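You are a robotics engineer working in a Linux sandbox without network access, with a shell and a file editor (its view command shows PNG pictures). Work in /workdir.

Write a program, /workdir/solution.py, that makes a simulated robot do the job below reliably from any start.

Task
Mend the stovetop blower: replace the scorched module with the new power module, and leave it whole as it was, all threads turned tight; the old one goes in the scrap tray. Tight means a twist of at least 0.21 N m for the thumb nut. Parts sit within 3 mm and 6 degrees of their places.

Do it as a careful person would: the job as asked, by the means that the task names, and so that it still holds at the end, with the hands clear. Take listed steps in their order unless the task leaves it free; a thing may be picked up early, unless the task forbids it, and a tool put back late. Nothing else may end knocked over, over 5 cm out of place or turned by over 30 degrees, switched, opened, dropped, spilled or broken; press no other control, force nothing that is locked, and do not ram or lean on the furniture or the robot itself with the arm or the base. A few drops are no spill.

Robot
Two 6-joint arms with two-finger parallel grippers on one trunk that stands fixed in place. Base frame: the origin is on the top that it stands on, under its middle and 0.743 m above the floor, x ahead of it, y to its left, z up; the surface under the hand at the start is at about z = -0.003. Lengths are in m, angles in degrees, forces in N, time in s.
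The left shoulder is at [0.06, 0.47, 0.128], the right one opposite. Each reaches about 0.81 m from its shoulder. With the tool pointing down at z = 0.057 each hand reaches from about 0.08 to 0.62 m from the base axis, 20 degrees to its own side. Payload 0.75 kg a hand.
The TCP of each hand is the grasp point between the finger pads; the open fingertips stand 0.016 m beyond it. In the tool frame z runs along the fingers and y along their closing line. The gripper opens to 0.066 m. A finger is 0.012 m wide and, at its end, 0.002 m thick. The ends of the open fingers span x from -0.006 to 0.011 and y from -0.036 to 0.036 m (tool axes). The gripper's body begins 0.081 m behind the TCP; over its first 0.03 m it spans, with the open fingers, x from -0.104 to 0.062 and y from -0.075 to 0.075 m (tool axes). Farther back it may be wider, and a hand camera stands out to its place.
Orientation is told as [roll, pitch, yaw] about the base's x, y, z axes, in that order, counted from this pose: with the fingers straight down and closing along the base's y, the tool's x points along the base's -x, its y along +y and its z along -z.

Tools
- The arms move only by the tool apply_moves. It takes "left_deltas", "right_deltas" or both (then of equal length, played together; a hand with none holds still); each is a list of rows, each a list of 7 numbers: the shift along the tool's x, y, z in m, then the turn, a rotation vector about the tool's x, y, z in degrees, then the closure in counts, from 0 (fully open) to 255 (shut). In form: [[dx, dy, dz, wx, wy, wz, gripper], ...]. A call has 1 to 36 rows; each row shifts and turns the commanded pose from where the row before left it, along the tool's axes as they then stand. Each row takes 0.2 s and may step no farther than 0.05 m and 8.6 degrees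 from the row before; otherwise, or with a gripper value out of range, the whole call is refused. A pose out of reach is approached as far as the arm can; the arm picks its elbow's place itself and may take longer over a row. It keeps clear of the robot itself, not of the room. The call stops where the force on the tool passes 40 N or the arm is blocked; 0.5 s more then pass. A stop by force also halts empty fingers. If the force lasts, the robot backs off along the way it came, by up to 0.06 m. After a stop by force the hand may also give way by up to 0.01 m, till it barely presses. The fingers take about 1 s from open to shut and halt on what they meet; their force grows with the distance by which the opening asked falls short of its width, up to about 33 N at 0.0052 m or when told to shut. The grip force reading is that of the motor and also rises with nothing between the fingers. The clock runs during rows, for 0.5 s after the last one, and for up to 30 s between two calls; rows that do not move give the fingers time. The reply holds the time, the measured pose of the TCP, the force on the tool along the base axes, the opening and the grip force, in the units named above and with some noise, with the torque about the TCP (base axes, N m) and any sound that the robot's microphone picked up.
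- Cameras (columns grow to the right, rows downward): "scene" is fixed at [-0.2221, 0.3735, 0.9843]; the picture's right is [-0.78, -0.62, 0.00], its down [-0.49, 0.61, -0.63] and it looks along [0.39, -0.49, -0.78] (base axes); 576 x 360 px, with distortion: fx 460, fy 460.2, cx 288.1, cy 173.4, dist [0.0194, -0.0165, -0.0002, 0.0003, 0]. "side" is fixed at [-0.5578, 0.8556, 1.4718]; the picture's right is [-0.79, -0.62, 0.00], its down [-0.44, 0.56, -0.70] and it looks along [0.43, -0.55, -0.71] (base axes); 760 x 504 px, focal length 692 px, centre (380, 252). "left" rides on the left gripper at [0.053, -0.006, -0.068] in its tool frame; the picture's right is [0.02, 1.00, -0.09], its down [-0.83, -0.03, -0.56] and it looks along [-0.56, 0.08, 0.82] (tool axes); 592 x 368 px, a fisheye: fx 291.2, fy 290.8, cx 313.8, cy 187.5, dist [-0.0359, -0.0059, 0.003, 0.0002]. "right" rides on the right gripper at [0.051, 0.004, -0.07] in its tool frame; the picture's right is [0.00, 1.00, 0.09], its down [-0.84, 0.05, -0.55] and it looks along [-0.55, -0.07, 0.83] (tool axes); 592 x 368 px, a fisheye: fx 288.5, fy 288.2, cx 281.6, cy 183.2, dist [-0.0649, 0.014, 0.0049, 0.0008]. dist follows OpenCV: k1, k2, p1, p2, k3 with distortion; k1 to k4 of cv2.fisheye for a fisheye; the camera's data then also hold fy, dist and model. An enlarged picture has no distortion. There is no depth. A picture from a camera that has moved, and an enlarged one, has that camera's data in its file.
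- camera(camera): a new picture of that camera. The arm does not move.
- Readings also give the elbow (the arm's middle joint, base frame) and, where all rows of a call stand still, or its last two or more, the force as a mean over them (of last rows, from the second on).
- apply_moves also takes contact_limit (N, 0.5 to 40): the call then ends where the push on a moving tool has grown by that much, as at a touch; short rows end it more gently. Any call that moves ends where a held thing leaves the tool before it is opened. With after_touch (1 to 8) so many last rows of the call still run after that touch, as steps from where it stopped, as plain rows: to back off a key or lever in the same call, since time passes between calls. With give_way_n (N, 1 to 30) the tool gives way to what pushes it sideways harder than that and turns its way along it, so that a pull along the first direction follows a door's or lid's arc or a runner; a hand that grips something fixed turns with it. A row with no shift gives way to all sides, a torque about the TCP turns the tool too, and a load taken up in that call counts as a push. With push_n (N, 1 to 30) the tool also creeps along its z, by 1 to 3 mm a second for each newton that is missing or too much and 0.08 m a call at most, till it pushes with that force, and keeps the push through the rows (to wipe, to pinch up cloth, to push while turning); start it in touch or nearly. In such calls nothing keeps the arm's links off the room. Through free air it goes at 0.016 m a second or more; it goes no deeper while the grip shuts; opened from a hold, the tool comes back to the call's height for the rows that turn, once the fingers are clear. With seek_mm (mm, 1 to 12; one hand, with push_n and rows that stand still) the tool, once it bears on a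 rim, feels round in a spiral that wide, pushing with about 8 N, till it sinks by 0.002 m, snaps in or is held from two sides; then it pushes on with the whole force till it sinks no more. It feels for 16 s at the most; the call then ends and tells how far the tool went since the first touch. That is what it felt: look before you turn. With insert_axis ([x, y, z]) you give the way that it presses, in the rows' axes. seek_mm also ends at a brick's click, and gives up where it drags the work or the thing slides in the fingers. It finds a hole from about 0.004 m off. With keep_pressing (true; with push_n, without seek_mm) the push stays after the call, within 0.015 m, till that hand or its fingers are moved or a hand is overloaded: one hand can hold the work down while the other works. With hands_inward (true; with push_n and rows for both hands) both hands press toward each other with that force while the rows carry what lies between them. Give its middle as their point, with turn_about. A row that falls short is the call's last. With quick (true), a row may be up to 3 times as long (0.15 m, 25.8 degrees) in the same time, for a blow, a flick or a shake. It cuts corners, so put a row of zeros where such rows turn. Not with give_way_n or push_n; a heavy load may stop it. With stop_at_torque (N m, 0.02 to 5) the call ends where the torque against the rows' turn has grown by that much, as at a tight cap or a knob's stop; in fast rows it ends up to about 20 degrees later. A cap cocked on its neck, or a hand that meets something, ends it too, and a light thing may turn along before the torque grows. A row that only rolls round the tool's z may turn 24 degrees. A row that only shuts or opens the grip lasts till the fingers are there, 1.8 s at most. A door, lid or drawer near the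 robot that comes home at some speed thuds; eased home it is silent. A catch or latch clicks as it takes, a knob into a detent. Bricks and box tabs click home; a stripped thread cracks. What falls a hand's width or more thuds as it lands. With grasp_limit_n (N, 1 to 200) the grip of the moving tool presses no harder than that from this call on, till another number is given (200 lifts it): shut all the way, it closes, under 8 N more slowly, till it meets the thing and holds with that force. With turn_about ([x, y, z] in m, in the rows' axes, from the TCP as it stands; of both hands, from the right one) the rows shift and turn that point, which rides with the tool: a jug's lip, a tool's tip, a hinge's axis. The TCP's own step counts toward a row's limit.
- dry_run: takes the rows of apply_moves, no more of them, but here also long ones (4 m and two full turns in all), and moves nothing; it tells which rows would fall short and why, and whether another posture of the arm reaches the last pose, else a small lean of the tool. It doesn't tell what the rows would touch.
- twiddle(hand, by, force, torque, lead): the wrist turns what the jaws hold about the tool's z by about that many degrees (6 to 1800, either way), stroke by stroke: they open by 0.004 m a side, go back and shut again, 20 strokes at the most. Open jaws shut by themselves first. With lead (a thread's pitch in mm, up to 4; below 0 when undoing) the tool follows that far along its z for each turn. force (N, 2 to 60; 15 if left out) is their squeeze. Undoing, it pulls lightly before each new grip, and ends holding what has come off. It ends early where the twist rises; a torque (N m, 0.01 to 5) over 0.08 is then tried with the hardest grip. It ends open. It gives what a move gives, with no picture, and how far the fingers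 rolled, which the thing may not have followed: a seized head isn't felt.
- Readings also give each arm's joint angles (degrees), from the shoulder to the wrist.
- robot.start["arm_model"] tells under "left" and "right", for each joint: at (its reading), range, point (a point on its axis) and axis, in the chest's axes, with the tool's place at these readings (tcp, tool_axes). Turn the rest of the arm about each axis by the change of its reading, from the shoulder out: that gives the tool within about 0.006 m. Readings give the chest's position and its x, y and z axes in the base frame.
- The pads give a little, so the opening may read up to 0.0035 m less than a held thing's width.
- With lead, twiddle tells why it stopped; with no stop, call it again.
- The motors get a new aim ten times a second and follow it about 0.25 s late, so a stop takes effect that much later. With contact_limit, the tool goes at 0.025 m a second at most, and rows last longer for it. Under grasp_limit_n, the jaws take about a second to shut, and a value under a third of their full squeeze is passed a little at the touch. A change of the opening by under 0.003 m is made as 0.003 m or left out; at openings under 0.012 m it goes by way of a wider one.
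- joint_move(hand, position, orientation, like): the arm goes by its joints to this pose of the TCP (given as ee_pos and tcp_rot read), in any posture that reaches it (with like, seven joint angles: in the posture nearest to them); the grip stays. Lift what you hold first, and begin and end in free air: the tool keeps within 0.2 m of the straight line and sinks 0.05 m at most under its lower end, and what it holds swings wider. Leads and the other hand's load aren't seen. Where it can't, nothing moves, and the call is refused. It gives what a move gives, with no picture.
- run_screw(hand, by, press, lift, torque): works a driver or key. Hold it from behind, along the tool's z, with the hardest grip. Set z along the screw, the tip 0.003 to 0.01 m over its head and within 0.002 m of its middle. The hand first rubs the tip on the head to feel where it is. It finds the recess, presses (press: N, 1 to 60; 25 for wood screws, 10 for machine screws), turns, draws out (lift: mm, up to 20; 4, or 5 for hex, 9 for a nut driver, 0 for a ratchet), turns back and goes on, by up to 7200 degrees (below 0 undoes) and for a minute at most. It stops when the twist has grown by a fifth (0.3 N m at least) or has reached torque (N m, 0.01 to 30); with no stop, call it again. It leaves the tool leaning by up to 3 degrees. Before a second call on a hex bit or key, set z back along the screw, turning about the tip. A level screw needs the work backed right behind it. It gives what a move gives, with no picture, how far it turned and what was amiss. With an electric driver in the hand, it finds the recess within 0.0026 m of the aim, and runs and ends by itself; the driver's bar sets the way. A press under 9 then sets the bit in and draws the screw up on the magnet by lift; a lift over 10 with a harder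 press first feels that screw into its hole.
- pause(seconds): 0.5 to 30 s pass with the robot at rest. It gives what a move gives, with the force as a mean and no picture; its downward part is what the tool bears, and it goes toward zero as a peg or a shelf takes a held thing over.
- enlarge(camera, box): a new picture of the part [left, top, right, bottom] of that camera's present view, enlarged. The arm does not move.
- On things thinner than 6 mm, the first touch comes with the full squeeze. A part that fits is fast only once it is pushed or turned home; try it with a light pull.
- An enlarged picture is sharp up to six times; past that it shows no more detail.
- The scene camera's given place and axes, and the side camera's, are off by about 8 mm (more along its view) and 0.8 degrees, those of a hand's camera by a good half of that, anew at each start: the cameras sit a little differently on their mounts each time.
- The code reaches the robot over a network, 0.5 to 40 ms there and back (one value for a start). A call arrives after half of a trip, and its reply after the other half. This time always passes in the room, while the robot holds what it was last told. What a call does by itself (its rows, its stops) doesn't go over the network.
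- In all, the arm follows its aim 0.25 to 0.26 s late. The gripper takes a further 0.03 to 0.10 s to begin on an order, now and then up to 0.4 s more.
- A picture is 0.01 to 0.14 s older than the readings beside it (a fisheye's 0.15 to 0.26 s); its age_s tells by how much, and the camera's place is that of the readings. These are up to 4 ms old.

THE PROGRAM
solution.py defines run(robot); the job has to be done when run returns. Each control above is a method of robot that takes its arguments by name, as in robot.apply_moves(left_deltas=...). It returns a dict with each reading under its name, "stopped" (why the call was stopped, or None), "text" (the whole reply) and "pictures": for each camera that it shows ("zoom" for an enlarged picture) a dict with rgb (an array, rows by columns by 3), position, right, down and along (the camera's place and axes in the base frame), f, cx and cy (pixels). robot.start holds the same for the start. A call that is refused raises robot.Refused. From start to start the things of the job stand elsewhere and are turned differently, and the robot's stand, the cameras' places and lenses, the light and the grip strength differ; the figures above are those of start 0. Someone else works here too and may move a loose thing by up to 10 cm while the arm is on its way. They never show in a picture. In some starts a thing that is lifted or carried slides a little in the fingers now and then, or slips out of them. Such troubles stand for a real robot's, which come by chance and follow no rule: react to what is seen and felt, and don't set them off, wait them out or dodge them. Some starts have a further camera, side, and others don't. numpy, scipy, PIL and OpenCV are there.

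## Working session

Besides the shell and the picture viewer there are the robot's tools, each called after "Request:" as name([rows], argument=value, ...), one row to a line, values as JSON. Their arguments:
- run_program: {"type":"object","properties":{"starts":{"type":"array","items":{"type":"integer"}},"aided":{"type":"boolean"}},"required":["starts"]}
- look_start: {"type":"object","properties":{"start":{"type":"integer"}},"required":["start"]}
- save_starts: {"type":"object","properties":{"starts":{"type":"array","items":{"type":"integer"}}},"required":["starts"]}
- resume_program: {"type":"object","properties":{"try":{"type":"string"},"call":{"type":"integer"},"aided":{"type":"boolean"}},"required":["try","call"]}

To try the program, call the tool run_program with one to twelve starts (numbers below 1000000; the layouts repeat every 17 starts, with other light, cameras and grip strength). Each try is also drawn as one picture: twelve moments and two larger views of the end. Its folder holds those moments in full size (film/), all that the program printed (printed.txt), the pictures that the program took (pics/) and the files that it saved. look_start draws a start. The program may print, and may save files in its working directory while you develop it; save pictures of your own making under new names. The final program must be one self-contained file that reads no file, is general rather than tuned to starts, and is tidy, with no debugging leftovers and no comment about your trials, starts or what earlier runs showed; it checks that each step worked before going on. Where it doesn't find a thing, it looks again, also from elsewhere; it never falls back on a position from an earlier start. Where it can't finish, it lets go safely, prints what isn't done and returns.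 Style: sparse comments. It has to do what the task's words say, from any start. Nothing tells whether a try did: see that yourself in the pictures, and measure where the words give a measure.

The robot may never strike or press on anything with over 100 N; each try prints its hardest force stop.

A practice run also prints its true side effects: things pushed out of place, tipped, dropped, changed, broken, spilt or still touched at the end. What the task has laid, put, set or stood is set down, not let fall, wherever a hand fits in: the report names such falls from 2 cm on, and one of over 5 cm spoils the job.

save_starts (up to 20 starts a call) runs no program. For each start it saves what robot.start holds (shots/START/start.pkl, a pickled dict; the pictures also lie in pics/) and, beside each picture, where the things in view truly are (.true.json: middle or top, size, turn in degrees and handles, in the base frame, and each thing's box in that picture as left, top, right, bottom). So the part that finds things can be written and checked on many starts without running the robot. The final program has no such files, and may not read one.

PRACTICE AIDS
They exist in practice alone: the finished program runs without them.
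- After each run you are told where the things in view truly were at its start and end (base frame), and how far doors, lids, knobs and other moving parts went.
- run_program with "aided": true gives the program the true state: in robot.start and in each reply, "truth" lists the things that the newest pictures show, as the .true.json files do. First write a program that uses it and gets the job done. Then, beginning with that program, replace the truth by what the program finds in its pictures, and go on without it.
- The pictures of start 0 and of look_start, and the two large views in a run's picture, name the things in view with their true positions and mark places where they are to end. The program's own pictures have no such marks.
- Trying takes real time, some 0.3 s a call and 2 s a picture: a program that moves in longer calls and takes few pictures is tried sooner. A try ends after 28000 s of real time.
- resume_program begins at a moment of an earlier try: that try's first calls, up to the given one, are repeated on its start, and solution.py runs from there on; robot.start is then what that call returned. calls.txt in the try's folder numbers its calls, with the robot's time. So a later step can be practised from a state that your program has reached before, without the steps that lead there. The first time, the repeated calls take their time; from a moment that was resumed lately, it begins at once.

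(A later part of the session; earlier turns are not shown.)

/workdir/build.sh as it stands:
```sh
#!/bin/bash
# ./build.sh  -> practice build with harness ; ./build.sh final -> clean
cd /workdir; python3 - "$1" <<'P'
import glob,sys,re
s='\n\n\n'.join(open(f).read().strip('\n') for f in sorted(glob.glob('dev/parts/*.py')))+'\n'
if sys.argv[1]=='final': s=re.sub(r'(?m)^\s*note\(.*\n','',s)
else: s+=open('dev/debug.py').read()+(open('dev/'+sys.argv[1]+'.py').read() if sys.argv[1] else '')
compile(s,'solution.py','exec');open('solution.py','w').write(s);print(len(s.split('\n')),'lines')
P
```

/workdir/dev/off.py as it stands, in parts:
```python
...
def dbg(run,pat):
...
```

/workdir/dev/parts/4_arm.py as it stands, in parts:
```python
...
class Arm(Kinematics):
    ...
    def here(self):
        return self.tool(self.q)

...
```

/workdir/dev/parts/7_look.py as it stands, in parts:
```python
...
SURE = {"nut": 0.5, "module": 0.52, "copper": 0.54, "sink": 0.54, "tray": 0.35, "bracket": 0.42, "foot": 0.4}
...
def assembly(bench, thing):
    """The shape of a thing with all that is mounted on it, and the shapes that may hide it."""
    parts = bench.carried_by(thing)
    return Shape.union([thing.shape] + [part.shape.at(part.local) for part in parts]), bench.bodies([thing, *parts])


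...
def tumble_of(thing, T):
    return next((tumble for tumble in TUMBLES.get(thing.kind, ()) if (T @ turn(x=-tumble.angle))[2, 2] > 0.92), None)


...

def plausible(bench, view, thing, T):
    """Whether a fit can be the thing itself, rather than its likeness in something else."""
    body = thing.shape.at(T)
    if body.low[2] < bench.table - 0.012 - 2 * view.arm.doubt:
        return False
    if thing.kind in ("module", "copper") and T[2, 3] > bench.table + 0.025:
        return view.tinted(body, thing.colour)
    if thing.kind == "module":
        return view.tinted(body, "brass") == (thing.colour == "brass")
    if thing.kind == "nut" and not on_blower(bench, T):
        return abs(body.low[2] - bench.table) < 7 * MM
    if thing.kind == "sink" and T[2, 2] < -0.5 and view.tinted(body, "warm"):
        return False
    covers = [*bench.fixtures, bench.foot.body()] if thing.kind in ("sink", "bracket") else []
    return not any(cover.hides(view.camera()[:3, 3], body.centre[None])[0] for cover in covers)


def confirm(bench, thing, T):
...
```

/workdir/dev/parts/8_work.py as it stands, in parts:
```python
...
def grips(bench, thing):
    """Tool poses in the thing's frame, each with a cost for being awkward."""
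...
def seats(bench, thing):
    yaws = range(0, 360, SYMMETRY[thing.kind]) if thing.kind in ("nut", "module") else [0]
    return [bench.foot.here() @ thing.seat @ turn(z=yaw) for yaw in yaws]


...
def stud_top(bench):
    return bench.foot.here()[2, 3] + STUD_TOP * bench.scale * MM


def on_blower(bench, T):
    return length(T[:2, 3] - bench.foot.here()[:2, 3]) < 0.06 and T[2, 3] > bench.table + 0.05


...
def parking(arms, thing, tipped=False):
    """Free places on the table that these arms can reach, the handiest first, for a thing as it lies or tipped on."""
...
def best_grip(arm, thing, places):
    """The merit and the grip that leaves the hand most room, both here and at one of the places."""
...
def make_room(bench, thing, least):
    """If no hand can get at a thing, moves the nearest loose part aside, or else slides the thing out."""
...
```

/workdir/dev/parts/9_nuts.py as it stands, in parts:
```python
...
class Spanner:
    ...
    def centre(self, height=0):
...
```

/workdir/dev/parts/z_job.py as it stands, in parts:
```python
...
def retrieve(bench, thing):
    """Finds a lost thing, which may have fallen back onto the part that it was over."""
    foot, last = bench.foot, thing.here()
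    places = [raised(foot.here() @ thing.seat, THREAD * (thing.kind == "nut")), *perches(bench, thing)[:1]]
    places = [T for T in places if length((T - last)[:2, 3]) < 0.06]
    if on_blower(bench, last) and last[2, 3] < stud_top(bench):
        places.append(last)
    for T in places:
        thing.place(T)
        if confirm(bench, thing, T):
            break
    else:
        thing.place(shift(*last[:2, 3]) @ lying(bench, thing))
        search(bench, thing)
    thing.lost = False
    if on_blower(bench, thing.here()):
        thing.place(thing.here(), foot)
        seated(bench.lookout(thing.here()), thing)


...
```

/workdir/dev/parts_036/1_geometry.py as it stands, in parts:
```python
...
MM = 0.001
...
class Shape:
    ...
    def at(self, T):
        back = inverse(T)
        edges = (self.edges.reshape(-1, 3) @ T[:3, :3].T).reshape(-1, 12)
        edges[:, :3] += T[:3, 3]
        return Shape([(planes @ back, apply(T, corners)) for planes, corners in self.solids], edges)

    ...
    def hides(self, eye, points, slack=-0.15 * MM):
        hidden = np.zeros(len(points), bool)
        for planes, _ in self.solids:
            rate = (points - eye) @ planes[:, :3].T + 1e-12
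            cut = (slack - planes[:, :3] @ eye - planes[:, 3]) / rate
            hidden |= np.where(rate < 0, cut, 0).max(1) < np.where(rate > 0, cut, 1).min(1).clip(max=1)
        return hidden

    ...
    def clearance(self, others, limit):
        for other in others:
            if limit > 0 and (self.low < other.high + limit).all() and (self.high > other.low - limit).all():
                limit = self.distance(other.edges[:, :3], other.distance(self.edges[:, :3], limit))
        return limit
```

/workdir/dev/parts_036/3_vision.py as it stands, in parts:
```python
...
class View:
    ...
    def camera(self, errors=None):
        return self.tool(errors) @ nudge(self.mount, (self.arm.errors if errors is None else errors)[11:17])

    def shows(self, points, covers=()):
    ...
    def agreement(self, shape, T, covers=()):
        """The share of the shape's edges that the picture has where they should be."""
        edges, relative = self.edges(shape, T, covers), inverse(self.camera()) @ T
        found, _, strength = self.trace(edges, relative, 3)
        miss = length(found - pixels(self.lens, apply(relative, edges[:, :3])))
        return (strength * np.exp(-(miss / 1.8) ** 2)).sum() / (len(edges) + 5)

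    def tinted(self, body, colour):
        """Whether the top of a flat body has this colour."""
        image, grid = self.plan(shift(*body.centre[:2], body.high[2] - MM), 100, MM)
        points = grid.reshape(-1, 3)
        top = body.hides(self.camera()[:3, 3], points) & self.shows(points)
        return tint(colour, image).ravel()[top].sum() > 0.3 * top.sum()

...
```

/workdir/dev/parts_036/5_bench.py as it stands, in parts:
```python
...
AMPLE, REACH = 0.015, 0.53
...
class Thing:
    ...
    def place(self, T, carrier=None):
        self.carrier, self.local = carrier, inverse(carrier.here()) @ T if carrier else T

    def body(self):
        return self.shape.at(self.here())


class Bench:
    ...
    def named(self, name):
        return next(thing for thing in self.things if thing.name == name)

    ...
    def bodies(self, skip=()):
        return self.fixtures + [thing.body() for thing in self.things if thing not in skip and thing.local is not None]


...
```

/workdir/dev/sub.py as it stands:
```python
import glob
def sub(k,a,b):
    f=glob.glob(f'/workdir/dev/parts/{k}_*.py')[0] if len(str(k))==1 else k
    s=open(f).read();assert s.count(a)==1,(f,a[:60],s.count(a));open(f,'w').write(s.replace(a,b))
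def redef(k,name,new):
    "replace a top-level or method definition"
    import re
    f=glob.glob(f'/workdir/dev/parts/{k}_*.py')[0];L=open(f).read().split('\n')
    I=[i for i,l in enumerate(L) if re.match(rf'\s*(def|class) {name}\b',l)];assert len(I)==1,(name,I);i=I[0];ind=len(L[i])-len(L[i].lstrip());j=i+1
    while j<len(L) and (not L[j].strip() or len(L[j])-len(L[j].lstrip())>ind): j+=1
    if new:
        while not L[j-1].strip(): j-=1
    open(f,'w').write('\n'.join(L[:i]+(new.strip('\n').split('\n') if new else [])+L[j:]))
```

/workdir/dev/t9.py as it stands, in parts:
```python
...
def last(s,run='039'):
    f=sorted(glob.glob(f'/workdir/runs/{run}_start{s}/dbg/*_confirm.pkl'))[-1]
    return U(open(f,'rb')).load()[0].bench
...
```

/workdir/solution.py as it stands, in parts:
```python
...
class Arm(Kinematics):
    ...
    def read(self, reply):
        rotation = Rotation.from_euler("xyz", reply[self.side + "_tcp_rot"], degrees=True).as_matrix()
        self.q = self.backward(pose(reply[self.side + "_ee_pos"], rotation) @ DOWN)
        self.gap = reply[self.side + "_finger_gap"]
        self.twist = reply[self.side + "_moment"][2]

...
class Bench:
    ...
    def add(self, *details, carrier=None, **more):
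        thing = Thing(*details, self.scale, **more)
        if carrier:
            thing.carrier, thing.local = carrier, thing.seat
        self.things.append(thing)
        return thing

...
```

View /workdir/pics/m.png

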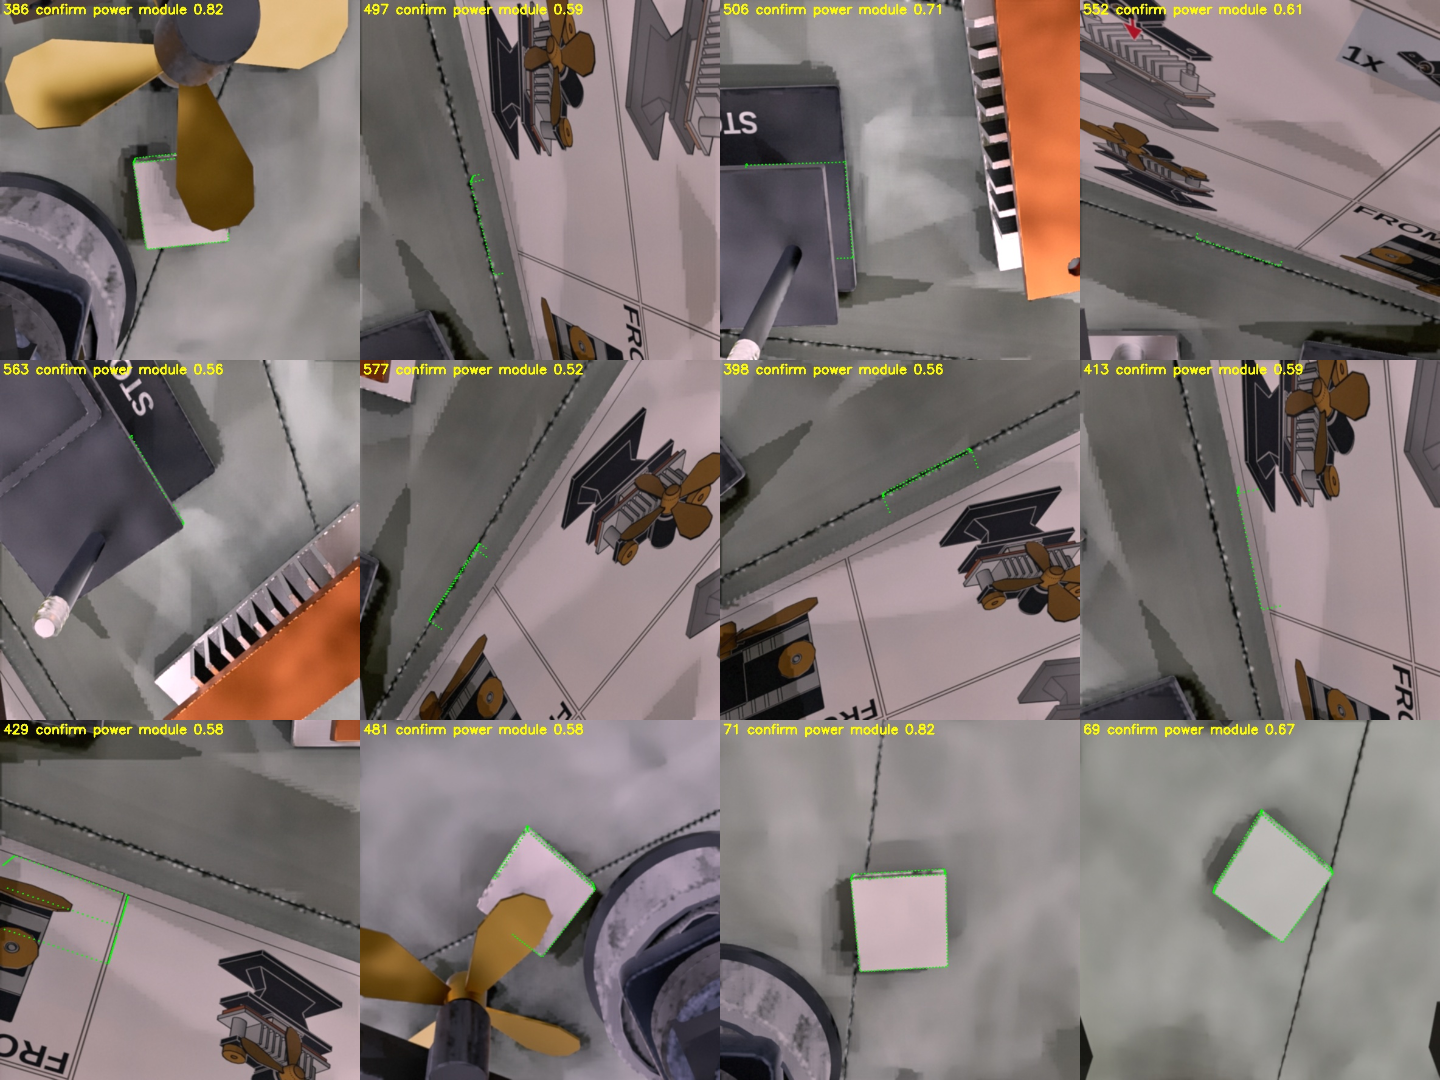

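```bash
cd /workdir/dev; cat > t10.py <<'E'
from off import *
import off
for name,J,x in dbg('041_start23','0386_confirm'):
    b=J.bench;v,_,T=x;m=b.named('power module');m.place(T);br=b.named('motor bracket')
    print(br.here().round(3),tumble_of(br,br.here()))
    print([ (k,round(br.body().clearance([o],AMPLE)*1e3,1)) for k,o in enumerate(b.bodies([br,m]))])
    for arm in b.arms:
        P=parking([arm],br);print(arm.side,len(P),best_grip(arm,br,P)[0],best_grip(arm,br,[br.here()])[0],len(grips(b,br)))
E
python3 t10.py
```

```text
[[ 0.849  0.072  0.523  0.032]
 [ 0.502  0.197 -0.842  0.148]
 [-0.164  0.978  0.131  0.054]
 [ 0.     0.     0.     1.   ]] Tumble(angle=85, pivot=(0, 0, 24.5), spins=(90, 270), release=5)
[(0, 15.0), (1, 15.0), (2, 15.0), (3, 15.0), (4, 15.0), (5, 15.0), (6, 15.0), (7, 15.0), (8, 15.0), (9, 15.0), (10, 15.0)]
left 611 0.015 0.015 16
right 1200 0.0138 0.0138 16
```

```bash
cd /workdir; grep -n "^38[0-9] " runs/041_start23/log.txt | grep -v moved | cut -c1-110 | uniq -c -f1 | head -60; cd dev; cat >> t10.py <<'E'
    for arm in b.arms: print(arm.side,best_grip(arm,m,[m.here()])[0],best_grip(arm,m,seats(b,m))[0])
    off.set_down=lambda arm,t,p: print('set_down',arm.side,t.name,len(p))
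    off.shove=lambda *a: print('shove')
    make_room(b,m,4*MM)
E
python3 t10.py | tail -4
```

```text
      1 121:380 confirm power module 0.23 [-16.4 26.1 -5.3]
      1 124:383 confirm power module 0.00 [-67.2 44.5 -5.4]
      1 127:386 confirm power module 0.82 [59.2 61.4 -5.7]
      1 130:389 confirm power module 0.39 [41.2 55.6 13.5]
right 1200 0.0138 0.0138 16
left -1 -1
right -1 -1
set_down right motor bracket 1112
```

```bash
cd /workdir/dev; python3 - <<'E'
from sub import *
sub(3,'''    def tinted(self, body, colour):
        """Whether the top of a flat body has this colour."""''','''    def tinted(self, body, colour, covers):
        """Whether the uncovered top of a flat body has this colour."""''')
sub(3,"points) & self.shows(points)\n","points) & self.shows(points, covers)\n")
redef(7,'plausible','''def plausible(bench, view, thing, T):
    """Whether a fit can be the thing itself, rather than its likeness in something else."""
    body, covers, eye = thing.shape.at(T), bench.bodies([thing]), view.camera()[:3, 3]
    if body.low[2] < bench.table - 0.012 - 2 * view.arm.doubt:
        return False
    if thing.kind in ("foot", "tray") or thing.kind == "nut" and on_blower(bench, T):
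        return True
    if any(cover.hides(eye, body.centre[None], -3 * MM)[0] for cover in [*bench.fixtures, bench.foot.body()]):
        return False
    if thing.kind in ("module", "copper") and T[2, 3] > bench.table + 0.025:
        return view.tinted(body, thing.colour, covers)
    if thing.kind == "module":
        return view.tinted(body, "brass", covers) == (thing.colour == "brass")
    if thing.kind == "nut":
        return abs(body.low[2] - bench.table) < 7 * MM
    return not (thing.kind == "sink" and T[2, 2] < -0.5 and view.tinted(body, "warm", covers))
''')
sub('z','''    if on_blower(bench, last) and last[2, 3] < stud_top(bench):
''','''    if last[2, 3] < (stud_top(bench) if on_blower(bench, last) else bench.table + 0.01):
''')
E
cat > t11.py <<'E'
from off import *
for run in('041_start23','039_start2*','036*'):
  for name,J,x in dbg(run,'*_confirm'):
    b=J.bench;v,n,T=x;m=b.named(n)
    s=v.agreement(assembly(b,m)[0],T,assembly(b,m)[1])
    if s>=SURE[m.kind]: print(name,n,round(s,2),(T[:3,3]*1e3).round(),plausible(b,v,m,T))
E
python3 t11.py
```

```text
23:0286_confirm motor bracket 0.55 [ 32. 148.  54.] True
23:0337_confirm scrap tray 0.56 [ 144. -275.   -2.] True
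23:0367_confirm scrap tray 0.53 [ 144. -275.   -2.] True
23:0386_confirm power module 0.82 [59. 61. -6.] True
23:0497_confirm power module 0.59 [373. 119.  -5.] False
23:0506_confirm power module 0.71 [283.  67.  -7.] False
23:0552_confirm power module 0.61 [377. 132.  -3.] False
23:0563_confirm power module 0.56 [278.  76.  -5.] False
23:0577_confirm power module 0.52 [369.  97.  -6.] False
20:0071_confirm power module 0.75 [112.  14.  -6.] True
20:0074_confirm scrap tray 0.51 [  51. -170.   -6.] True
20:0313_confirm heat sink 0.75 [162. 240.  -6.] True
20:0347_confirm copper plate 0.6 [249. 189.  -0.] True
20:0350_confirm scrap tray 0.5 [  51. -170.   -6.] True
20:0397_confirm scrap tray 0.51 [  51. -170.   -6.] True
20:0488_confirm copper plate 0.6 [250. 189.  -1.] True
20:0498_confirm copper plate 0.65 [250. 191.   2.] True
20:0508_confirm copper plate 0.66 [251. 189.  -5.] True
20:0518_confirm copper plate 0.62 [249. 191.  -1.] True
20:0528_confirm copper plate 0.71 [250. 192.  -7.] True
20:0538_confirm copper plate 0.59 [249. 190.   4.] True
23:0071_confirm power module 0.82 [77. 69. -5.] True
23:0074_confirm scrap tray 0.53 [ 145. -278.   -3.] True
23:0264_confirm motor bracket 0.47 [ 27. 133. -20.] False
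23:0314_confirm scrap tray 0.52 [ 145. -278.   -2.] True
23:0336_confirm scrap tray 0.56 [ 144. -275.   -3.] True
23:0398_confirm power module 0.56 [372. 152.  -6.] False
23:0413_confirm power module 0.59 [366. 138.  12.] False
23:0429_confirm power module 0.58 [371.  89.  45.] True
23:0481_confirm power module 0.58 [62. 53. -5.] True
23:0520_confirm power module 0.56 [376. 123.  15.] False
23:0533_confirm power module 0.57 [276.  74.  -6.] False
23:0547_confirm power module 0.53 [299.  69.  -6.] True
25:0071_confirm power module 0.8 [  50. -150.   -7.] True
25:0073_confirm scrap tray 0.57 [ 230. -122.   -8.] True
25:0169_confirm first nut 0.63 [121.  19. 151.] True
25:0173_confirm first nut 0.67 [120.  19. 151.] True
25:0177_confirm first nut 0.64 [121.  19. 151.] True
25:0181_confirm first nut 0.74 [120.  19. 151.] True
25:0185_confirm first nut 0.66 [120.  20. 151.] True
25:0189_confirm first nut 0.65 [120.  19. 151.] True
29:0071_confirm power module 0.75 [200. -90.  -5.] True
29:0073_confirm scrap tray 0.53 [ 230. -331.   -0.] True
29:0157_confirm first nut 0.71 [ 174. -160.    8.] True
29:0246_confirm motor bracket 0.48 [221. -45.  11.] True
29:0296_confirm scrap tray 0.54 [ 230. -331.   -0.] True
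29:0316_confirm scrap tray 0.53 [ 230. -331.   -0.] True
29:0333_confirm motor bracket 0.57 [199. -66.  21.] True
29:0609_confirm first nut 0.67 [ 200. -201.    9.] True
29:0636_confirm first nut 0.68 [ 178. -201.    8.] True
29:0661_confirm first nut 0.69 [ 178. -204.    8.] True
29:0688_confirm first nut 0.67 [ 179. -201.    8.] True
29:0714_confirm first nut 0.69 [ 179. -201.    8.] True
29:0742_confirm first nut 0.67 [ 180. -201.    9.] True
29:0770_confirm first nut 0.69 [ 178. -202.    9.] True
29:0797_confirm first nut 0.68 [ 180. -202.    8.] True
29:0825_confirm first nut 0.7 [ 180. -201.    8.] True
29:0835_confirm first nut 0.65 [ 181. -202.    8.] True
29:0861_confirm first nut 0.64 [ 180. -202.    8.] True
29:0887_confirm first nut 0.67 [ 182. -201.    8.] True
29:0915_confirm first nut 0.65 [ 181. -202.    8.] True
29:0944_confirm first nut 0.67 [ 180. -202.    8.] True
29:0973_confirm first nut 0.69 [ 180. -203.    8.] True
29:1004_confirm first nut 0.65 [ 180. -202.   10.] True
29:1014_confirm first nut 0.66 [ 180. -202.    9.] True
29:1044_confirm first nut 0.63 [ 178. -201.    8.] True
29:1070_confirm first nut 0.62 [ 182. -203.    7.] True
29:1099_confirm first nut 0.65 [ 181. -202.    9.] True
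29:1129_confirm first nut 0.64 [ 179. -201.    9.] True
29:1155_confirm first nut 0.61 [ 178. -201.    7.] True
29:1182_confirm first nut 0.64 [ 179. -201.    8.] True
29:1192_confirm first nut 0.67 [ 180. -202.    8.] True
29:1220_confirm first nut 0.68 [ 181. -202.    8.] True
29:1246_confirm first nut 0.65 [ 181. -202.   10.] True
29:1272_confirm first nut 0.69 [ 180. -203.    8.] True
29:1300_confirm first nut 0.67 [ 180. -203.    8.] True
29:1327_confirm first nut 0.68 [ 179. -202.    8.] True
29:1356_confirm first nut 0.68 [ 178. -204.    8.] True
29:1366_confirm first nut 0.6 [ 177. -203.    8.] True
29:1394_confirm first nut 0.63 [ 179. -202.    8.] True
29:1426_confirm first nut 0.61 [ 180. -202.    8.] True
29:1452_confirm first nut 0.6 [ 178. -201.    8.] True
29:1478_confirm first nut 0.66 [ 178. -203.    8.] True
29:1505_confirm first nut 0.63 [ 179. -202.    8.] True
29:1531_confirm first nut 0.65 [ 178. -201.    9.] True
29:1541_confirm first nut 0.64 [ 179. -201.    8.] True
29:1567_confirm first nut 0.66 [ 179. -203.    9.] True
29:1593_confirm first nut 0.66 [ 180. -202.    9.] True
29:1621_confirm first nut 0.67 [ 178. -201.   10.] True
29:1647_confirm first nut 0.64 [ 180. -201.    8.] True
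29:1673_confirm first nut 0.65 [ 180. -202.    8.] True
29:1699_confirm first nut 0.65 [ 179. -201.    9.] True
```

```bash
cd /workdir; sed -n '1,3p;366,368p' runs/041_start23/calls.txt | cut -c1-140; echo /workdir/runs/041_start23/dbg/0367_step.pkl > dev/resume.txt; echo 4 > dev/nsteps.txt; cat dev/short.py; ./build.sh short
```

```text
1 1.6 s joint_move
2 2.9 s joint_move
3 6.4 s apply_moves
366 929.9 s apply_moves
367 929.9 s enlarge
368 931.4 s apply_moves

# ---- practice only: stop after a few steps
_work=Job.work
def work(s):
    s.steps=s.steps[:int(open('/workdir/dev/nsteps.txt').read())];_work(s)
Job.work=work
2142 lines
```

Request:
resume_program(try="041_start23", call=367)

```text
start 23: the program ran to its end; ended at 1470 s after 277 calls; force stops 0; side effects: none; picture: runs/042_start23/film.png
truly, at the start (base frame, m): blower foot middle [0.285, 0.029, 0.07], turned -86.0 degrees; power module middle [0.08, 0.072, 0.0], turned 7.0 degrees; copper plate middle [0.285, 0.029, 0.086], turned -86.0 degrees; heat sink middle [0.285, 0.029, 0.108], turned -86.0 degrees; motor bracket middle [0.273, 0.028, 0.146], turned -86.0 degrees; propeller middle [0.244, 0.026, 0.151], turned -86.0 degrees; thumb nut middle [0.282, 0.078, 0.142], turned -86.0 degrees; thumb nut middle [0.289, -0.02, 0.143], turned -161.0 degrees; scorched module middle [0.285, 0.029, 0.076], turned -86.0 degrees; scrap top [0.147, -0.274, -0.002], turned -79.0 degrees; leaflet middle [0.462, 0.165, 0.121], turned -95.0 degrees; scrap tray middle [0.147, -0.274, 0.006], turned -79.0 degrees
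truly, at the end (base frame, m): blower foot middle [0.284, 0.027, 0.07], turned -85.0 degrees; power module middle [0.284, 0.027, 0.076], turned -85.0 degrees; copper plate middle [0.285, 0.027, 0.086], turned -85.0 degrees; heat sink middle [0.284, 0.027, 0.108], turned -85.0 degrees; motor bracket middle [0.272, 0.026, 0.146], turned -85.0 degrees; propeller middle [0.243, 0.024, 0.151], turned -85.0 degrees; thumb nut middle [0.201, -0.079, 0.001], turned 12.0 degrees; thumb nut middle [0.202, -0.139, 0.001], turned 108.0 degrees; scorched module middle [0.146, -0.277, 0.004], turned -169.0 degrees; scrap top [0.147, -0.274, -0.002], turned -79.0 degrees; leaflet middle [0.462, 0.165, 0.121], turned -95.0 degrees; scrap tray middle [0.147, -0.274, 0.006], turned -79.0 degrees
Mishap: the hand can't get at the power module
The blower is mended, and the scorched module is in the scrap tray.
644 calls 584 s
```

```bash
cd /workdir; rm -rf runs/042*/pics; rm -f runs/04[12]*/dbg/*.pkl runs/036*/dbg/*.pkl runs/039_start2[39]/dbg/*.pkl; sed -i '/^# ---- practice harness/d' dev/parts/z_job.py; ./build.sh final; python3 -m pyflakes solution.py 2>&1 | head -3; python3 - <<'E'
import ast,re,collections
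s=open('solution.py').read();t=ast.parse(s)
words=collections.Counter(re.findall(r'\w+',s))
for n in ast.walk(t):
    if isinstance(n,(ast.FunctionDef,ast.ClassDef)) and words[n.name]<2: print('unused def',n.name)
    if isinstance(n,ast.FunctionDef):
        loads={x.id for x in ast.walk(n) if isinstance(x,ast.Name) and isinstance(x.ctx,ast.Load)}
        stores={x.id for x in ast.walk(n) if isinstance(x,ast.Name) and isinstance(x.ctx,ast.Store)}|{a.arg for a in n.args.args}
        u=stores-loads-{'_','self','cls'}
        if u: print(n.name,'unused',u)
for n in t.body:
    if isinstance(n,ast.Assign):
        for x in ast.walk(n.targets[0]):
            if isinstance(x,ast.Name) and words[x.id]<2: print('unused const',x.id)
attrs=collections.defaultdict(set)
for n in ast.walk(t):
    if isinstance(n,ast.Attribute): attrs[n.attr].add(type(n.ctx).__name__)
print('write-only attrs',[a for a,c in attrs.items() if c=={'Store'}])
print('long',[(i+1,len(l)) for i,l in enumerate(s.split('\n')) if len(l)>120])
print([l for l in s.split('\n') if 'note' in l or 'open(' in l or 'print(' in l])
print('\n'.join(l for l in s.split('\n') if '#' in l))
E
du -sh .
```

```text
2038 lines
python3.13: No module named pyflakes
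unused def run
write-only attrs []
long [(197, 122), (418, 123), (471, 123), (790, 122), (797, 122), (823, 122), (940, 123), (1034, 123), (1038, 125), (1069, 123), (1085, 122), (1095, 122), (1202, 128), (1205, 123), (1238, 122), (1519, 121)]
['    """Gets the hands into free air after a mishap, and notes what they have lost."""', '                print(f"Mishap: {mishap}")', '            print("Not done: " + "; ".join(label for label, _, _ in self.steps) + ".")', '            print("The blower is mended, and the scorched module is in the scrap tray.")']
# ---------------------------------------------------------------- poses
# ---------------------------------------------------------------- shapes
# ---------------------------------------------------------------- the parts, in mm at scale 1
# ---------------------------------------------------------------- vision
# ---------------------------------------------------------------- arms
# base shift and tilt, joint offsets, camera shift and turn
# ---------------------------------------------------------------- the bench and the ways across it
# ---------------------------------------------------------------- finding things
# ---------------------------------------------------------------- keeping track of things
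# other ways in which a part may lie (degrees about its x), each with the point to grip (mm),
# the hand's turns, and the angle at which to let it go so that it settles further on
# ---------------------------------------------------------------- handling
# where the fingertips go (mm), the hand's turns, the widths to be felt (mm), the squeeze (N) and the weight (kg)
# leans of the hand (degrees), each with the clearance that it has to gain (mm)
# how far a part may be seen off its seat: sideways and in height (mm), and turned (degrees)
# depths (mm) at which a part is checked on its way down the studs
        # the module beneath is just as wide, so the fingertips have to stay above it
# ---------------------------------------------------------------- the thumb nuts
# the mean twist (N m) over so many steps that counts as tight; about 0.08 of it is the wrist's own friction
# ---------------------------------------------------------------- mishaps
# ---------------------------------------------------------------- the job
1.5G	.
```

Request:
run_program(starts=[148,149,150,151,152,153,154,155,156,157,158,159])

```text
start 148: the program ran to its end; ended at 1796 s after 914 calls; force stops 0; side effects: none; picture: runs/043_start148/film.png
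truly, at the start (base frame, m): blower foot middle [0.092, -0.126, 0.072], turned -137.0 degrees; power module middle [0.207, -0.093, 0.004], turned -137.0 degrees; copper plate middle [0.092, -0.126, 0.087], turned -137.0 degrees; heat sink middle [0.092, -0.126, 0.108], turned -137.0 degrees; motor bracket middle [0.084, -0.117, 0.144], turned -137.0 degrees; propeller middle [0.065, -0.097, 0.15], turned -137.0 degrees; thumb nut middle [0.126, -0.094, 0.141], turned -137.0 degrees; thumb nut middle [0.058, -0.159, 0.141], turned 100.0 degrees; scorched module middle [0.092, -0.126, 0.077], turned -137.0 degrees; scrap top [0.237, -0.335, 0.003], turned -92.0 degrees; leaflet middle [0.39, 0.294, 0.133], turned -91.0 degrees; scrap tray middle [0.237, -0.335, 0.011], turned -92.0 degrees
truly, at the end (base frame, m): blower foot middle [0.096, -0.119, 0.072], turned -143.0 degrees; power module middle [0.097, -0.119, 0.077], turned 37.0 degrees; copper plate middle [0.097, -0.12, 0.087], turned -143.0 degrees; heat sink middle [0.097, -0.12, 0.108], turned -144.0 degrees; motor bracket middle [0.089, -0.11, 0.144], turned -144.0 degrees; propeller middle [0.073, -0.088, 0.15], turned -144.0 degrees; thumb nut middle [0.134, -0.091, 0.141], turned 26.0 degrees; thumb nut middle [0.059, -0.147, 0.141], turned 68.0 degrees; scorched module middle [0.231, -0.336, 0.008], turned -1.0 degrees; scrap top [0.237, -0.335, 0.003], turned -92.0 degrees; leaflet middle [0.39, 0.294, 0.133], turned -91.0 degrees; scrap tray middle [0.237, -0.335, 0.011], turned -92.0 degrees
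The blower is mended, and the scorched module is in the scrap tray.

start 149: the program ran to its end; ended at 2167 s after 1128 calls; force stops 0; side effects: none; picture: runs/043_start149/film.png
truly, at the start (base frame, m): blower foot middle [0.171, 0.098, 0.075], turned -125.0 degrees; power module middle [0.202, -0.031, 0.0], turned -21.0 degrees; copper plate middle [0.171, 0.098, 0.091], turned -125.0 degrees; heat sink middle [0.17, 0.098, 0.115], turned -125.0 degrees; motor bracket middle [0.159, 0.106, 0.155], turned -125.0 degrees; propeller middle [0.134, 0.123, 0.161], turned -125.0 degrees; thumb nut middle [0.2, 0.14, 0.152], turned 164.0 degrees; thumb nut middle [0.141, 0.055, 0.152], turned -6.0 degrees; scrap top [0.204, -0.233, -0.002], turned -91.0 degrees; leaflet middle [0.339, 0.446, 0.12], turned -83.0 degrees; scrap tray middle [0.204, -0.233, 0.006], turned -91.0 degrees
truly, at the end (base frame, m): blower foot middle [0.168, 0.101, 0.075], turned -128.0 degrees; power module middle [0.167, 0.101, 0.081], turned 142.0 degrees; copper plate middle [0.167, 0.102, 0.091], turned -128.0 degrees; heat sink middle [0.167, 0.101, 0.115], turned -128.0 degrees; motor bracket middle [0.157, 0.109, 0.155], turned -127.0 degrees; propeller middle [0.132, 0.128, 0.161], turned -127.0 degrees; thumb nut middle [0.199, 0.142, 0.151], turned 133.0 degrees; thumb nut middle [0.136, 0.06, 0.151], turned -144.0 degrees; scorched module middle [0.204, -0.234, 0.004], turned -1.0 degrees; scrap top [0.204, -0.233, -0.002], turned -91.0 degrees; leaflet middle [0.339, 0.446, 0.12], turned -83.0 degrees; scrap tray middle [0.204, -0.233, 0.006], turned -91.0 degrees
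Mishap: the power module isn't home in its seat
The blower is mended, and the scorched module is in the scrap tray.

start 150: the program ran to its end; ended at 2077 s after 939 calls; force stops 0; side effects: none; picture: runs/043_start150/film.png
truly, at the start (base frame, m): blower foot middle [0.083, 0.171, 0.07], turned -122.0 degrees; power module middle [0.204, -0.013, 0.003], turned -113.0 degrees; copper plate middle [0.083, 0.171, 0.085], turned -122.0 degrees; heat sink middle [0.083, 0.171, 0.107], turned -122.0 degrees; motor bracket middle [0.073, 0.177, 0.143], turned -122.0 degrees; propeller middle [0.049, 0.192, 0.148], turned -122.0 degrees; thumb nut middle [0.108, 0.21, 0.139], turned -122.0 degrees; thumb nut middle [0.059, 0.131, 0.141], turned -42.0 degrees; scorched module middle [0.083, 0.171, 0.076], turned -122.0 degrees; scrap top [0.158, -0.248, 0.001], turned -89.0 degrees; leaflet middle [0.382, 0.276, 0.14], turned -96.0 degrees; scrap tray middle [0.158, -0.248, 0.009], turned -89.0 degrees
truly, at the end (base frame, m): blower foot middle [0.081, 0.176, 0.07], turned -128.0 degrees; power module middle [0.081, 0.176, 0.076], turned -128.0 degrees; copper plate middle [0.081, 0.176, 0.085], turned -128.0 degrees; heat sink middle [0.081, 0.176, 0.107], turned -128.0 degrees; motor bracket middle [0.071, 0.184, 0.143], turned -128.0 degrees; propeller middle [0.049, 0.201, 0.148], turned -128.0 degrees; thumb nut middle [0.11, 0.213, 0.139], turned 112.0 degrees; thumb nut middle [0.052, 0.139, 0.139], turned -130.0 degrees; scorched module middle [0.156, -0.252, 0.007], turned 91.0 degrees; scrap top [0.158, -0.248, 0.001], turned -89.0 degrees; leaflet middle [0.382, 0.276, 0.14], turned -96.0 degrees; scrap tray middle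 [0.158, -0.248, 0.009], turned -89.0 degrees
The blower is mended, and the scorched module is in the scrap tray.

start 151: the program ran to its end; ended at 2132 s after 1064 calls; force stops 0; side effects: none; picture: runs/043_start151/film.png
truly, at the start (base frame, m): blower foot middle [0.163, -0.01, 0.07], turned -66.0 degrees; power module middle [0.177, 0.148, 0.003], turned 120.0 degrees; copper plate middle [0.163, -0.01, 0.084], turned -66.0 degrees; heat sink middle [0.163, -0.01, 0.105], turned -66.0 degrees; motor bracket middle [0.152, -0.015, 0.141], turned -66.0 degrees; propeller middle [0.127, -0.026, 0.146], turned -66.0 degrees; thumb nut middle [0.145, 0.032, 0.137], turned -66.0 degrees; thumb nut middle [0.182, -0.052, 0.139], turned 33.0 degrees; scorched module middle [0.163, -0.01, 0.075], turned -66.0 degrees; scrap top [0.196, -0.244, 0.001], turned -96.0 degrees; leaflet middle [0.394, 0.283, 0.129], turned -91.0 degrees; scrap tray middle [0.196, -0.244, 0.009], turned -96.0 degrees
truly, at the end (base frame, m): blower foot middle [0.142, -0.002, 0.07], turned -94.0 degrees; power module middle [0.143, -0.001, 0.075], turned 176.0 degrees; copper plate middle [0.143, -0.001, 0.084], turned -94.0 degrees; heat sink middle [0.142, -0.002, 0.105], turned -94.0 degrees; motor bracket middle [0.131, -0.001, 0.141], turned -94.0 degrees; propeller middle [0.103, 0.001, 0.146], turned -94.0 degrees; thumb nut middle [0.146, 0.045, 0.137], turned 69.0 degrees; thumb nut middle [0.139, -0.048, 0.137], turned 14.0 degrees; scorched module middle [0.195, -0.245, 0.007], turned -5.0 degrees; scrap top [0.196, -0.244, 0.001], turned -96.0 degrees; leaflet middle [0.394, 0.283, 0.129], turned -91.0 degrees; scrap tray middle [0.196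, -0.244, 0.009], turned -96.0 degrees
The blower is mended, and the scorched module is in the scrap tray.

start 152: the program ran to its end; ended at 2081 s after 1067 calls; force stops 0; side effects: none; picture: runs/043_start152/film.png
truly, at the start (base frame, m): blower foot middle [0.161, 0.017, 0.072], turned -108.0 degrees; power module middle [0.199, 0.189, 0.005], turned -54.0 degrees; copper plate middle [0.161, 0.017, 0.087], turned -107.0 degrees; heat sink middle [0.161, 0.017, 0.109], turned -107.0 degrees; motor bracket middle [0.149, 0.02, 0.145], turned -107.0 degrees; propeller middle [0.122, 0.029, 0.15], turned -107.0 degrees; thumb nut middle [0.175, 0.061, 0.142], turned -11.0 degrees; thumb nut middle [0.147, -0.028, 0.141], turned -107.0 degrees; scorched module middle [0.161, 0.017, 0.078], turned -107.0 degrees; scrap top [0.09, -0.226, 0.003], turned -23.0 degrees; leaflet middle [0.446, 0.29, 0.139], turned -86.0 degrees; scrap tray middle [0.09, -0.226, 0.011], turned -23.0 degrees
truly, at the end (base frame, m): blower foot middle [0.168, 0.013, 0.072], turned -106.0 degrees; power module middle [0.168, 0.013, 0.078], turned 164.0 degrees; copper plate middle [0.168, 0.013, 0.087], turned -106.0 degrees; heat sink middle [0.168, 0.013, 0.109], turned -106.0 degrees; motor bracket middle [0.156, 0.016, 0.145], turned -105.0 degrees; propeller middle [0.13, 0.023, 0.15], turned -105.0 degrees; thumb nut middle [0.181, 0.058, 0.141], turned -180.0 degrees; thumb nut middle [0.155, -0.032, 0.141], turned -16.0 degrees; scorched module middle [0.088, -0.226, 0.008], turned 67.0 degrees; scrap top [0.09, -0.226, 0.003], turned -23.0 degrees; leaflet middle [0.446, 0.29, 0.139], turned -86.0 degrees; scrap tray middle [0.09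, -0.226, 0.011], turned -23.0 degrees
The blower is mended, and the scorched module is in the scrap tray.

start 153: the program ran to its end; ended at 1983 s after 974 calls; force stops 0; side effects: none; picture: runs/043_start153/film.png
truly, at the start (base frame, m): blower foot middle [0.129, 0.068, 0.077], turned -10.0 degrees; power module middle [0.099, -0.051, 0.003], turned -172.0 degrees; copper plate middle [0.129, 0.068, 0.093], turned -10.0 degrees; heat sink middle [0.129, 0.068, 0.117], turned -10.0 degrees; motor bracket middle [0.126, 0.055, 0.156], turned -10.0 degrees; propeller middle [0.121, 0.025, 0.162], turned -10.0 degrees; thumb nut middle [0.078, 0.077, 0.152], turned -10.0 degrees; thumb nut middle [0.179, 0.059, 0.153], turned 65.0 degrees; scorched module middle [0.129, 0.068, 0.083], turned -10.0 degrees; scrap top [0.069, -0.234, 0.0], turned 6.0 degrees; leaflet middle [0.449, 0.2, 0.136], turned -81.0 degrees; scrap tray middle [0.069, -0.234, 0.009], turned 6.0 degrees
truly, at the end (base frame, m): blower foot middle [0.132, 0.078, 0.077], turned -14.0 degrees; power module middle [0.132, 0.078, 0.083], turned -14.0 degrees; copper plate middle [0.131, 0.079, 0.093], turned -14.0 degrees; heat sink middle [0.132, 0.079, 0.117], turned -14.0 degrees; motor bracket middle [0.129, 0.065, 0.156], turned -14.0 degrees; propeller middle [0.122, 0.036, 0.162], turned -14.0 degrees; thumb nut middle [0.082, 0.09, 0.152], turned -97.0 degrees; thumb nut middle [0.182, 0.066, 0.152], turned 122.0 degrees; scorched module middle [0.067, -0.236, 0.007], turned 97.0 degrees; scrap top [0.069, -0.234, 0.0], turned 6.0 degrees; leaflet middle [0.449, 0.2, 0.136], turned -81.0 degrees; scrap tray middle [0.069, -0.234, 0.009], turned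 6.0 degrees
Mishap: the fingers missed the power module
The blower is mended, and the scorched module is in the scrap tray.

start 154: the program ran to its end; ended at 1851 s after 891 calls; force stops 0; side effects: none; picture: runs/043_start154/film.png
truly, at the start (base frame, m): blower foot middle [0.257, -0.101, 0.076], turned -91.0 degrees; power module middle [0.273, 0.095, -0.001], turned 111.0 degrees; copper plate middle [0.257, -0.101, 0.093], turned -91.0 degrees; heat sink middle [0.257, -0.101, 0.117], turned -91.0 degrees; motor bracket middle [0.243, -0.101, 0.158], turned -91.0 degrees; propeller middle [0.212, -0.1, 0.164], turned -91.0 degrees; thumb nut middle [0.259, -0.048, 0.155], turned -61.0 degrees; thumb nut middle [0.256, -0.154, 0.154], turned -91.0 degrees; scorched module middle [0.257, -0.101, 0.082], turned -91.0 degrees; scrap top [0.218, -0.299, -0.004], turned -89.0 degrees; leaflet middle [0.481, 0.306, 0.118], turned -78.0 degrees; scrap tray middle [0.218, -0.299, 0.004], turned -89.0 degrees
truly, at the end (base frame, m): blower foot middle [0.254, -0.104, 0.076], turned -93.0 degrees; power module middle [0.255, -0.104, 0.082], turned -4.0 degrees; copper plate middle [0.254, -0.104, 0.093], turned -93.0 degrees; heat sink middle [0.255, -0.105, 0.117], turned -93.0 degrees; motor bracket middle [0.241, -0.104, 0.158], turned -93.0 degrees; propeller middle [0.209, -0.103, 0.164], turned -93.0 degrees; thumb nut middle [0.257, -0.051, 0.154], turned 151.0 degrees; thumb nut middle [0.252, -0.158, 0.154], turned 171.0 degrees; scorched module middle [0.217, -0.304, 0.003], turned -179.0 degrees; scrap top [0.218, -0.299, -0.004], turned -89.0 degrees; scrap tray middle [0.218, -0.299, 0.004], turned -89.0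 degrees; leaflet middle [0.481, 0.306, 0.118], turned -78.0 degrees
The blower is mended, and the scorched module is in the scrap tray.

start 155: the program ran to its end; ended at 2108 s after 1035 calls; force stops 0; side effects: none; picture: runs/043_start155/film.png
truly, at the start (base frame, m): blower foot middle [0.135, -0.053, 0.081], turned -68.0 degrees; power module middle [0.151, 0.073, 0.002], turned -180.0 degrees; copper plate middle [0.135, -0.053, 0.097], turned -68.0 degrees; heat sink middle [0.135, -0.053, 0.122], turned -68.0 degrees; motor bracket middle [0.122, -0.058, 0.164], turned -68.0 degrees; propeller middle [0.092, -0.07, 0.17], turned -68.0 degrees; thumb nut middle [0.115, -0.003, 0.161], turned -135.0 degrees; thumb nut middle [0.155, -0.104, 0.162], turned 54.0 degrees; scrap top [0.136, -0.288, 0.0], turned -87.0 degrees; scrap tray middle [0.136, -0.288, 0.008], turned -87.0 degrees; leaflet middle [0.446, 0.212, 0.12], turned -99.0 degrees
truly, at the end (base frame, m): blower foot middle [0.13, -0.054, 0.081], turned -67.0 degrees; power module middle [0.131, -0.054, 0.087], turned -157.0 degrees; copper plate middle [0.131, -0.053, 0.097], turned -67.0 degrees; heat sink middle [0.13, -0.054, 0.122], turned -67.0 degrees; motor bracket middle [0.117, -0.059, 0.164], turned -67.0 degrees; propeller middle [0.088, -0.071, 0.17], turned -67.0 degrees; thumb nut middle [0.11, -0.004, 0.16], turned 80.0 degrees; thumb nut middle [0.151, -0.104, 0.16], turned 169.0 degrees; scorched module middle [0.133, -0.294, 0.006], turned -177.0 degrees; scrap top [0.136, -0.288, 0.0], turned -87.0 degrees; scrap tray middle [0.136, -0.288, 0.008], turned -87.0 degrees; leaflet middle [0.446, 0.212, 0.12], turned -99.0 degrees
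The blower is mended, and the scorched module is in the scrap tray.

start 156: the program ran to its end; ended at 3534 s after 1783 calls; force stops 0; side effects: none; picture: runs/043_start156/film.png
truly, at the start (base frame, m): blower foot middle [0.248, 0.117, 0.078], turned -110.0 degrees; power module middle [0.112, 0.013, 0.0], turned 177.0 degrees; copper plate middle [0.248, 0.117, 0.095], turned -110.0 degrees; heat sink middle [0.248, 0.117, 0.119], turned -110.0 degrees; motor bracket middle [0.235, 0.122, 0.161], turned -110.0 degrees; propeller middle [0.205, 0.133, 0.167], turned -110.0 degrees; thumb nut middle [0.266, 0.168, 0.157], turned 0.0 degrees; thumb nut middle [0.229, 0.067, 0.156], turned -110.0 degrees; scrap top [0.051, -0.173, -0.002], turned -88.0 degrees; leaflet middle [0.466, 0.385, 0.132], turned -84.0 degrees
truly, at the end (base frame, m): blower foot middle [0.211, 0.19, 0.028], turned -47.0 degrees; power module middle [0.216, 0.195, 0.027], turned 133.0 degrees; copper plate middle [0.224, 0.203, 0.025], turned 133.0 degrees; heat sink middle [0.243, 0.219, 0.023], turned -47.0 degrees; motor bracket middle [0.281, 0.258, 0.027], turned -39.0 degrees; propeller middle [0.288, 0.263, 0.058], turned -37.0 degrees; thumb nut middle [0.511, 0.153, 0.002], turned -122.0 degrees; thumb nut middle [0.1, 0.102, 0.002], turned -8.0 degrees; scorched module middle [0.052, -0.175, 0.004], turned -87.0 degrees; scrap top [0.051, -0.173, -0.002], turned -88.0 degrees; leaflet middle [0.466, 0.385, 0.132], turned -84.0 degrees
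Mishap: stopped in row 8 (left hand): the held thing left the tool; the commanded pose is now the measured one
Mishap: the first nut can't be found
Mishap: the first nut can't be found
Mishap: the first nut can't be found
Mishap: the first nut can't be found
Mishap: stopped in row 16 (left hand): the held thing left the tool; the commanded pose is now the measured one
Mishap: stopped in row 11 (left hand): the held thing left the tool; the commanded pose is now the measured one
Mishap: the motor bracket has shifted in the fingers
Mishap: the motor bracket has shifted in the fingers
Mishap: the motor bracket doesn't go onto the studs
Mishap: the motor bracket has shifted in the fingers
Mishap: the motor bracket has shifted in the fingers
Mishap: stopped in row 11 (left hand): the held thing left the tool; the commanded pose is now the measured one
Not done: put the motor bracket on; put the second nut on; put the first nut on; tighten the nuts; clear the left hand; clear the right hand.

start 157: the program ran to its end; ended at 2072 s after 1047 calls; force stops 0; side effects: none; picture: runs/043_start157/film.png
truly, at the start (base frame, m): blower foot middle [0.185, -0.064, 0.073], turned -92.0 degrees; power module middle [-0.004, -0.181, -0.002], turned -175.0 degrees; copper plate middle [0.185, -0.064, 0.089], turned -92.0 degrees; heat sink middle [0.185, -0.064, 0.113], turned -92.0 degrees; motor bracket middle [0.172, -0.064, 0.153], turned -92.0 degrees; propeller middle [0.141, -0.063, 0.159], turned -92.0 degrees; thumb nut middle [0.187, -0.012, 0.15], turned -33.0 degrees; thumb nut middle [0.183, -0.116, 0.151], turned 156.0 degrees; scorched module middle [0.185, -0.064, 0.079], turned -92.0 degrees; scrap top [0.191, -0.242, -0.004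], turned -104.0 degrees; leaflet middle [0.386, 0.395, 0.132], turned -106.0 degrees; scrap tray middle [0.191, -0.242, 0.004], turned -104.0 degrees
truly, at the end (base frame, m): blower foot middle [0.183, -0.061, 0.073], turned -95.0 degrees; power module middle [0.183, -0.061, 0.079], turned -94.0 degrees; copper plate middle [0.183, -0.062, 0.089], turned -95.0 degrees; heat sink middle [0.183, -0.062, 0.113], turned -95.0 degrees; motor bracket middle [0.17, -0.06, 0.153], turned -95.0 degrees; propeller middle [0.139, -0.058, 0.159], turned -95.0 degrees; thumb nut middle [0.179, -0.113, 0.149], turned 43.0 degrees; thumb nut middle [0.187, -0.009, 0.149], turned 21.0 degrees; scorched module middle [0.193, -0.244, 0.002], turned -14.0 degrees; scrap top [0.191, -0.242, -0.004], turned -104.0 degrees; leaflet middle [0.386, 0.395, 0.132], turned -106.0 degrees; scrap tray middle [0.191, -0.242, 0.004], turned -104.0 degrees
Mishap: there is no room to put the copper plate down
The blower is mended, and the scorched module is in the scrap tray.

start 158: the program ran to its end; ended at 2007 s after 943 calls; force stops 0; side effects: none; picture: runs/043_start158/film.png
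truly, at the start (base frame, m): blower foot middle [0.2, 0.204, 0.074], turned -121.0 degrees; power module middle [0.098, -0.159, -0.001], turned -124.0 degrees; copper plate middle [0.2, 0.204, 0.09], turned -121.0 degrees; heat sink middle [0.2, 0.204, 0.114], turned -121.0 degrees; motor bracket middle [0.188, 0.211, 0.153], turned -121.0 degrees; propeller middle [0.162, 0.227, 0.159], turned -121.0 degrees; thumb nut middle [0.226, 0.249, 0.151], turned -158.0 degrees; thumb nut middle [0.173, 0.16, 0.151], turned -180.0 degrees; scorched module middle [0.2, 0.204, 0.08], turned -121.0 degrees; scrap top [0.155, -0.021, -0.003], turned -62.0 degrees; leaflet middle [0.447, 0.245, 0.127], turned -97.0 degrees
truly, at the end (base frame, m): blower foot middle [0.197, 0.203, 0.074], turned -124.0 degrees; power module middle [0.197, 0.203, 0.08], turned 56.0 degrees; copper plate middle [0.196, 0.204, 0.09], turned -124.0 degrees; heat sink middle [0.196, 0.203, 0.114], turned -124.0 degrees; motor bracket middle [0.185, 0.21, 0.153], turned -124.0 degrees; propeller middle [0.16, 0.228, 0.159], turned -124.0 degrees; thumb nut middle [0.225, 0.246, 0.149], turned -144.0 degrees; thumb nut middle [0.168, 0.159, 0.149], turned 128.0 degrees; scorched module middle [0.152, -0.016, 0.003], turned -150.0 degrees; scrap top [0.155, -0.021, -0.003], turned -62.0 degrees; leaflet middle [0.447, 0.245, 0.127], turned -97.0 degrees
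Mishap: the fingers missed the power module
The blower is mended, and the scorched module is in the scrap tray.

start 159: the program ran to its end; ended at 2020 s after 980 calls; force stops 0; side effects: none; picture: runs/043_start159/film.png
truly, at the start (base frame, m): blower foot middle [0.285, 0.029, 0.07], turned -86.0 degrees; power module middle [0.08, 0.072, 0.0], turned 7.0 degrees; copper plate middle [0.285, 0.029, 0.086], turned -86.0 degrees; heat sink middle [0.285, 0.029, 0.108], turned -86.0 degrees; motor bracket middle [0.273, 0.028, 0.146], turned -86.0 degrees; propeller middle [0.244, 0.026, 0.151], turned -86.0 degrees; thumb nut middle [0.282, 0.078, 0.142], turned -86.0 degrees; thumb nut middle [0.289, -0.02, 0.143], turned -161.0 degrees; scorched module middle [0.285, 0.029, 0.076], turned -86.0 degrees; scrap top [0.147, -0.274, -0.002], turned -79.0 degrees; leaflet middle [0.462, 0.165, 0.121], turned -95.0 degrees; scrap tray middle [0.147, -0.274, 0.006], turned -79.0 degrees
truly, at the end (base frame, m): blower foot middle [0.297, 0.027, 0.07], turned -95.0 degrees; power module middle [0.297, 0.027, 0.076], turned 175.0 degrees; copper plate middle [0.296, 0.027, 0.086], turned -96.0 degrees; heat sink middle [0.296, 0.027, 0.108], turned -95.0 degrees; motor bracket middle [0.284, 0.028, 0.146], turned -95.0 degrees; propeller middle [0.255, 0.03, 0.151], turned -95.0 degrees; thumb nut middle [0.301, 0.075, 0.141], turned -153.0 degrees; thumb nut middle [0.292, -0.022, 0.142], turned 136.0 degrees; scorched module middle [0.145, -0.279, 0.004], turned 11.0 degrees; scrap top [0.147, -0.274, -0.002], turned -79.0 degrees; scrap tray middle [0.147, -0.274, 0.006], turned -79.0 degrees; leaflet middle [0.462, 0.165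, 0.121], turned -95.0 degrees
Mishap: the fingers missed the power module
The blower is mended, and the scorched module is in the scrap tray.
```

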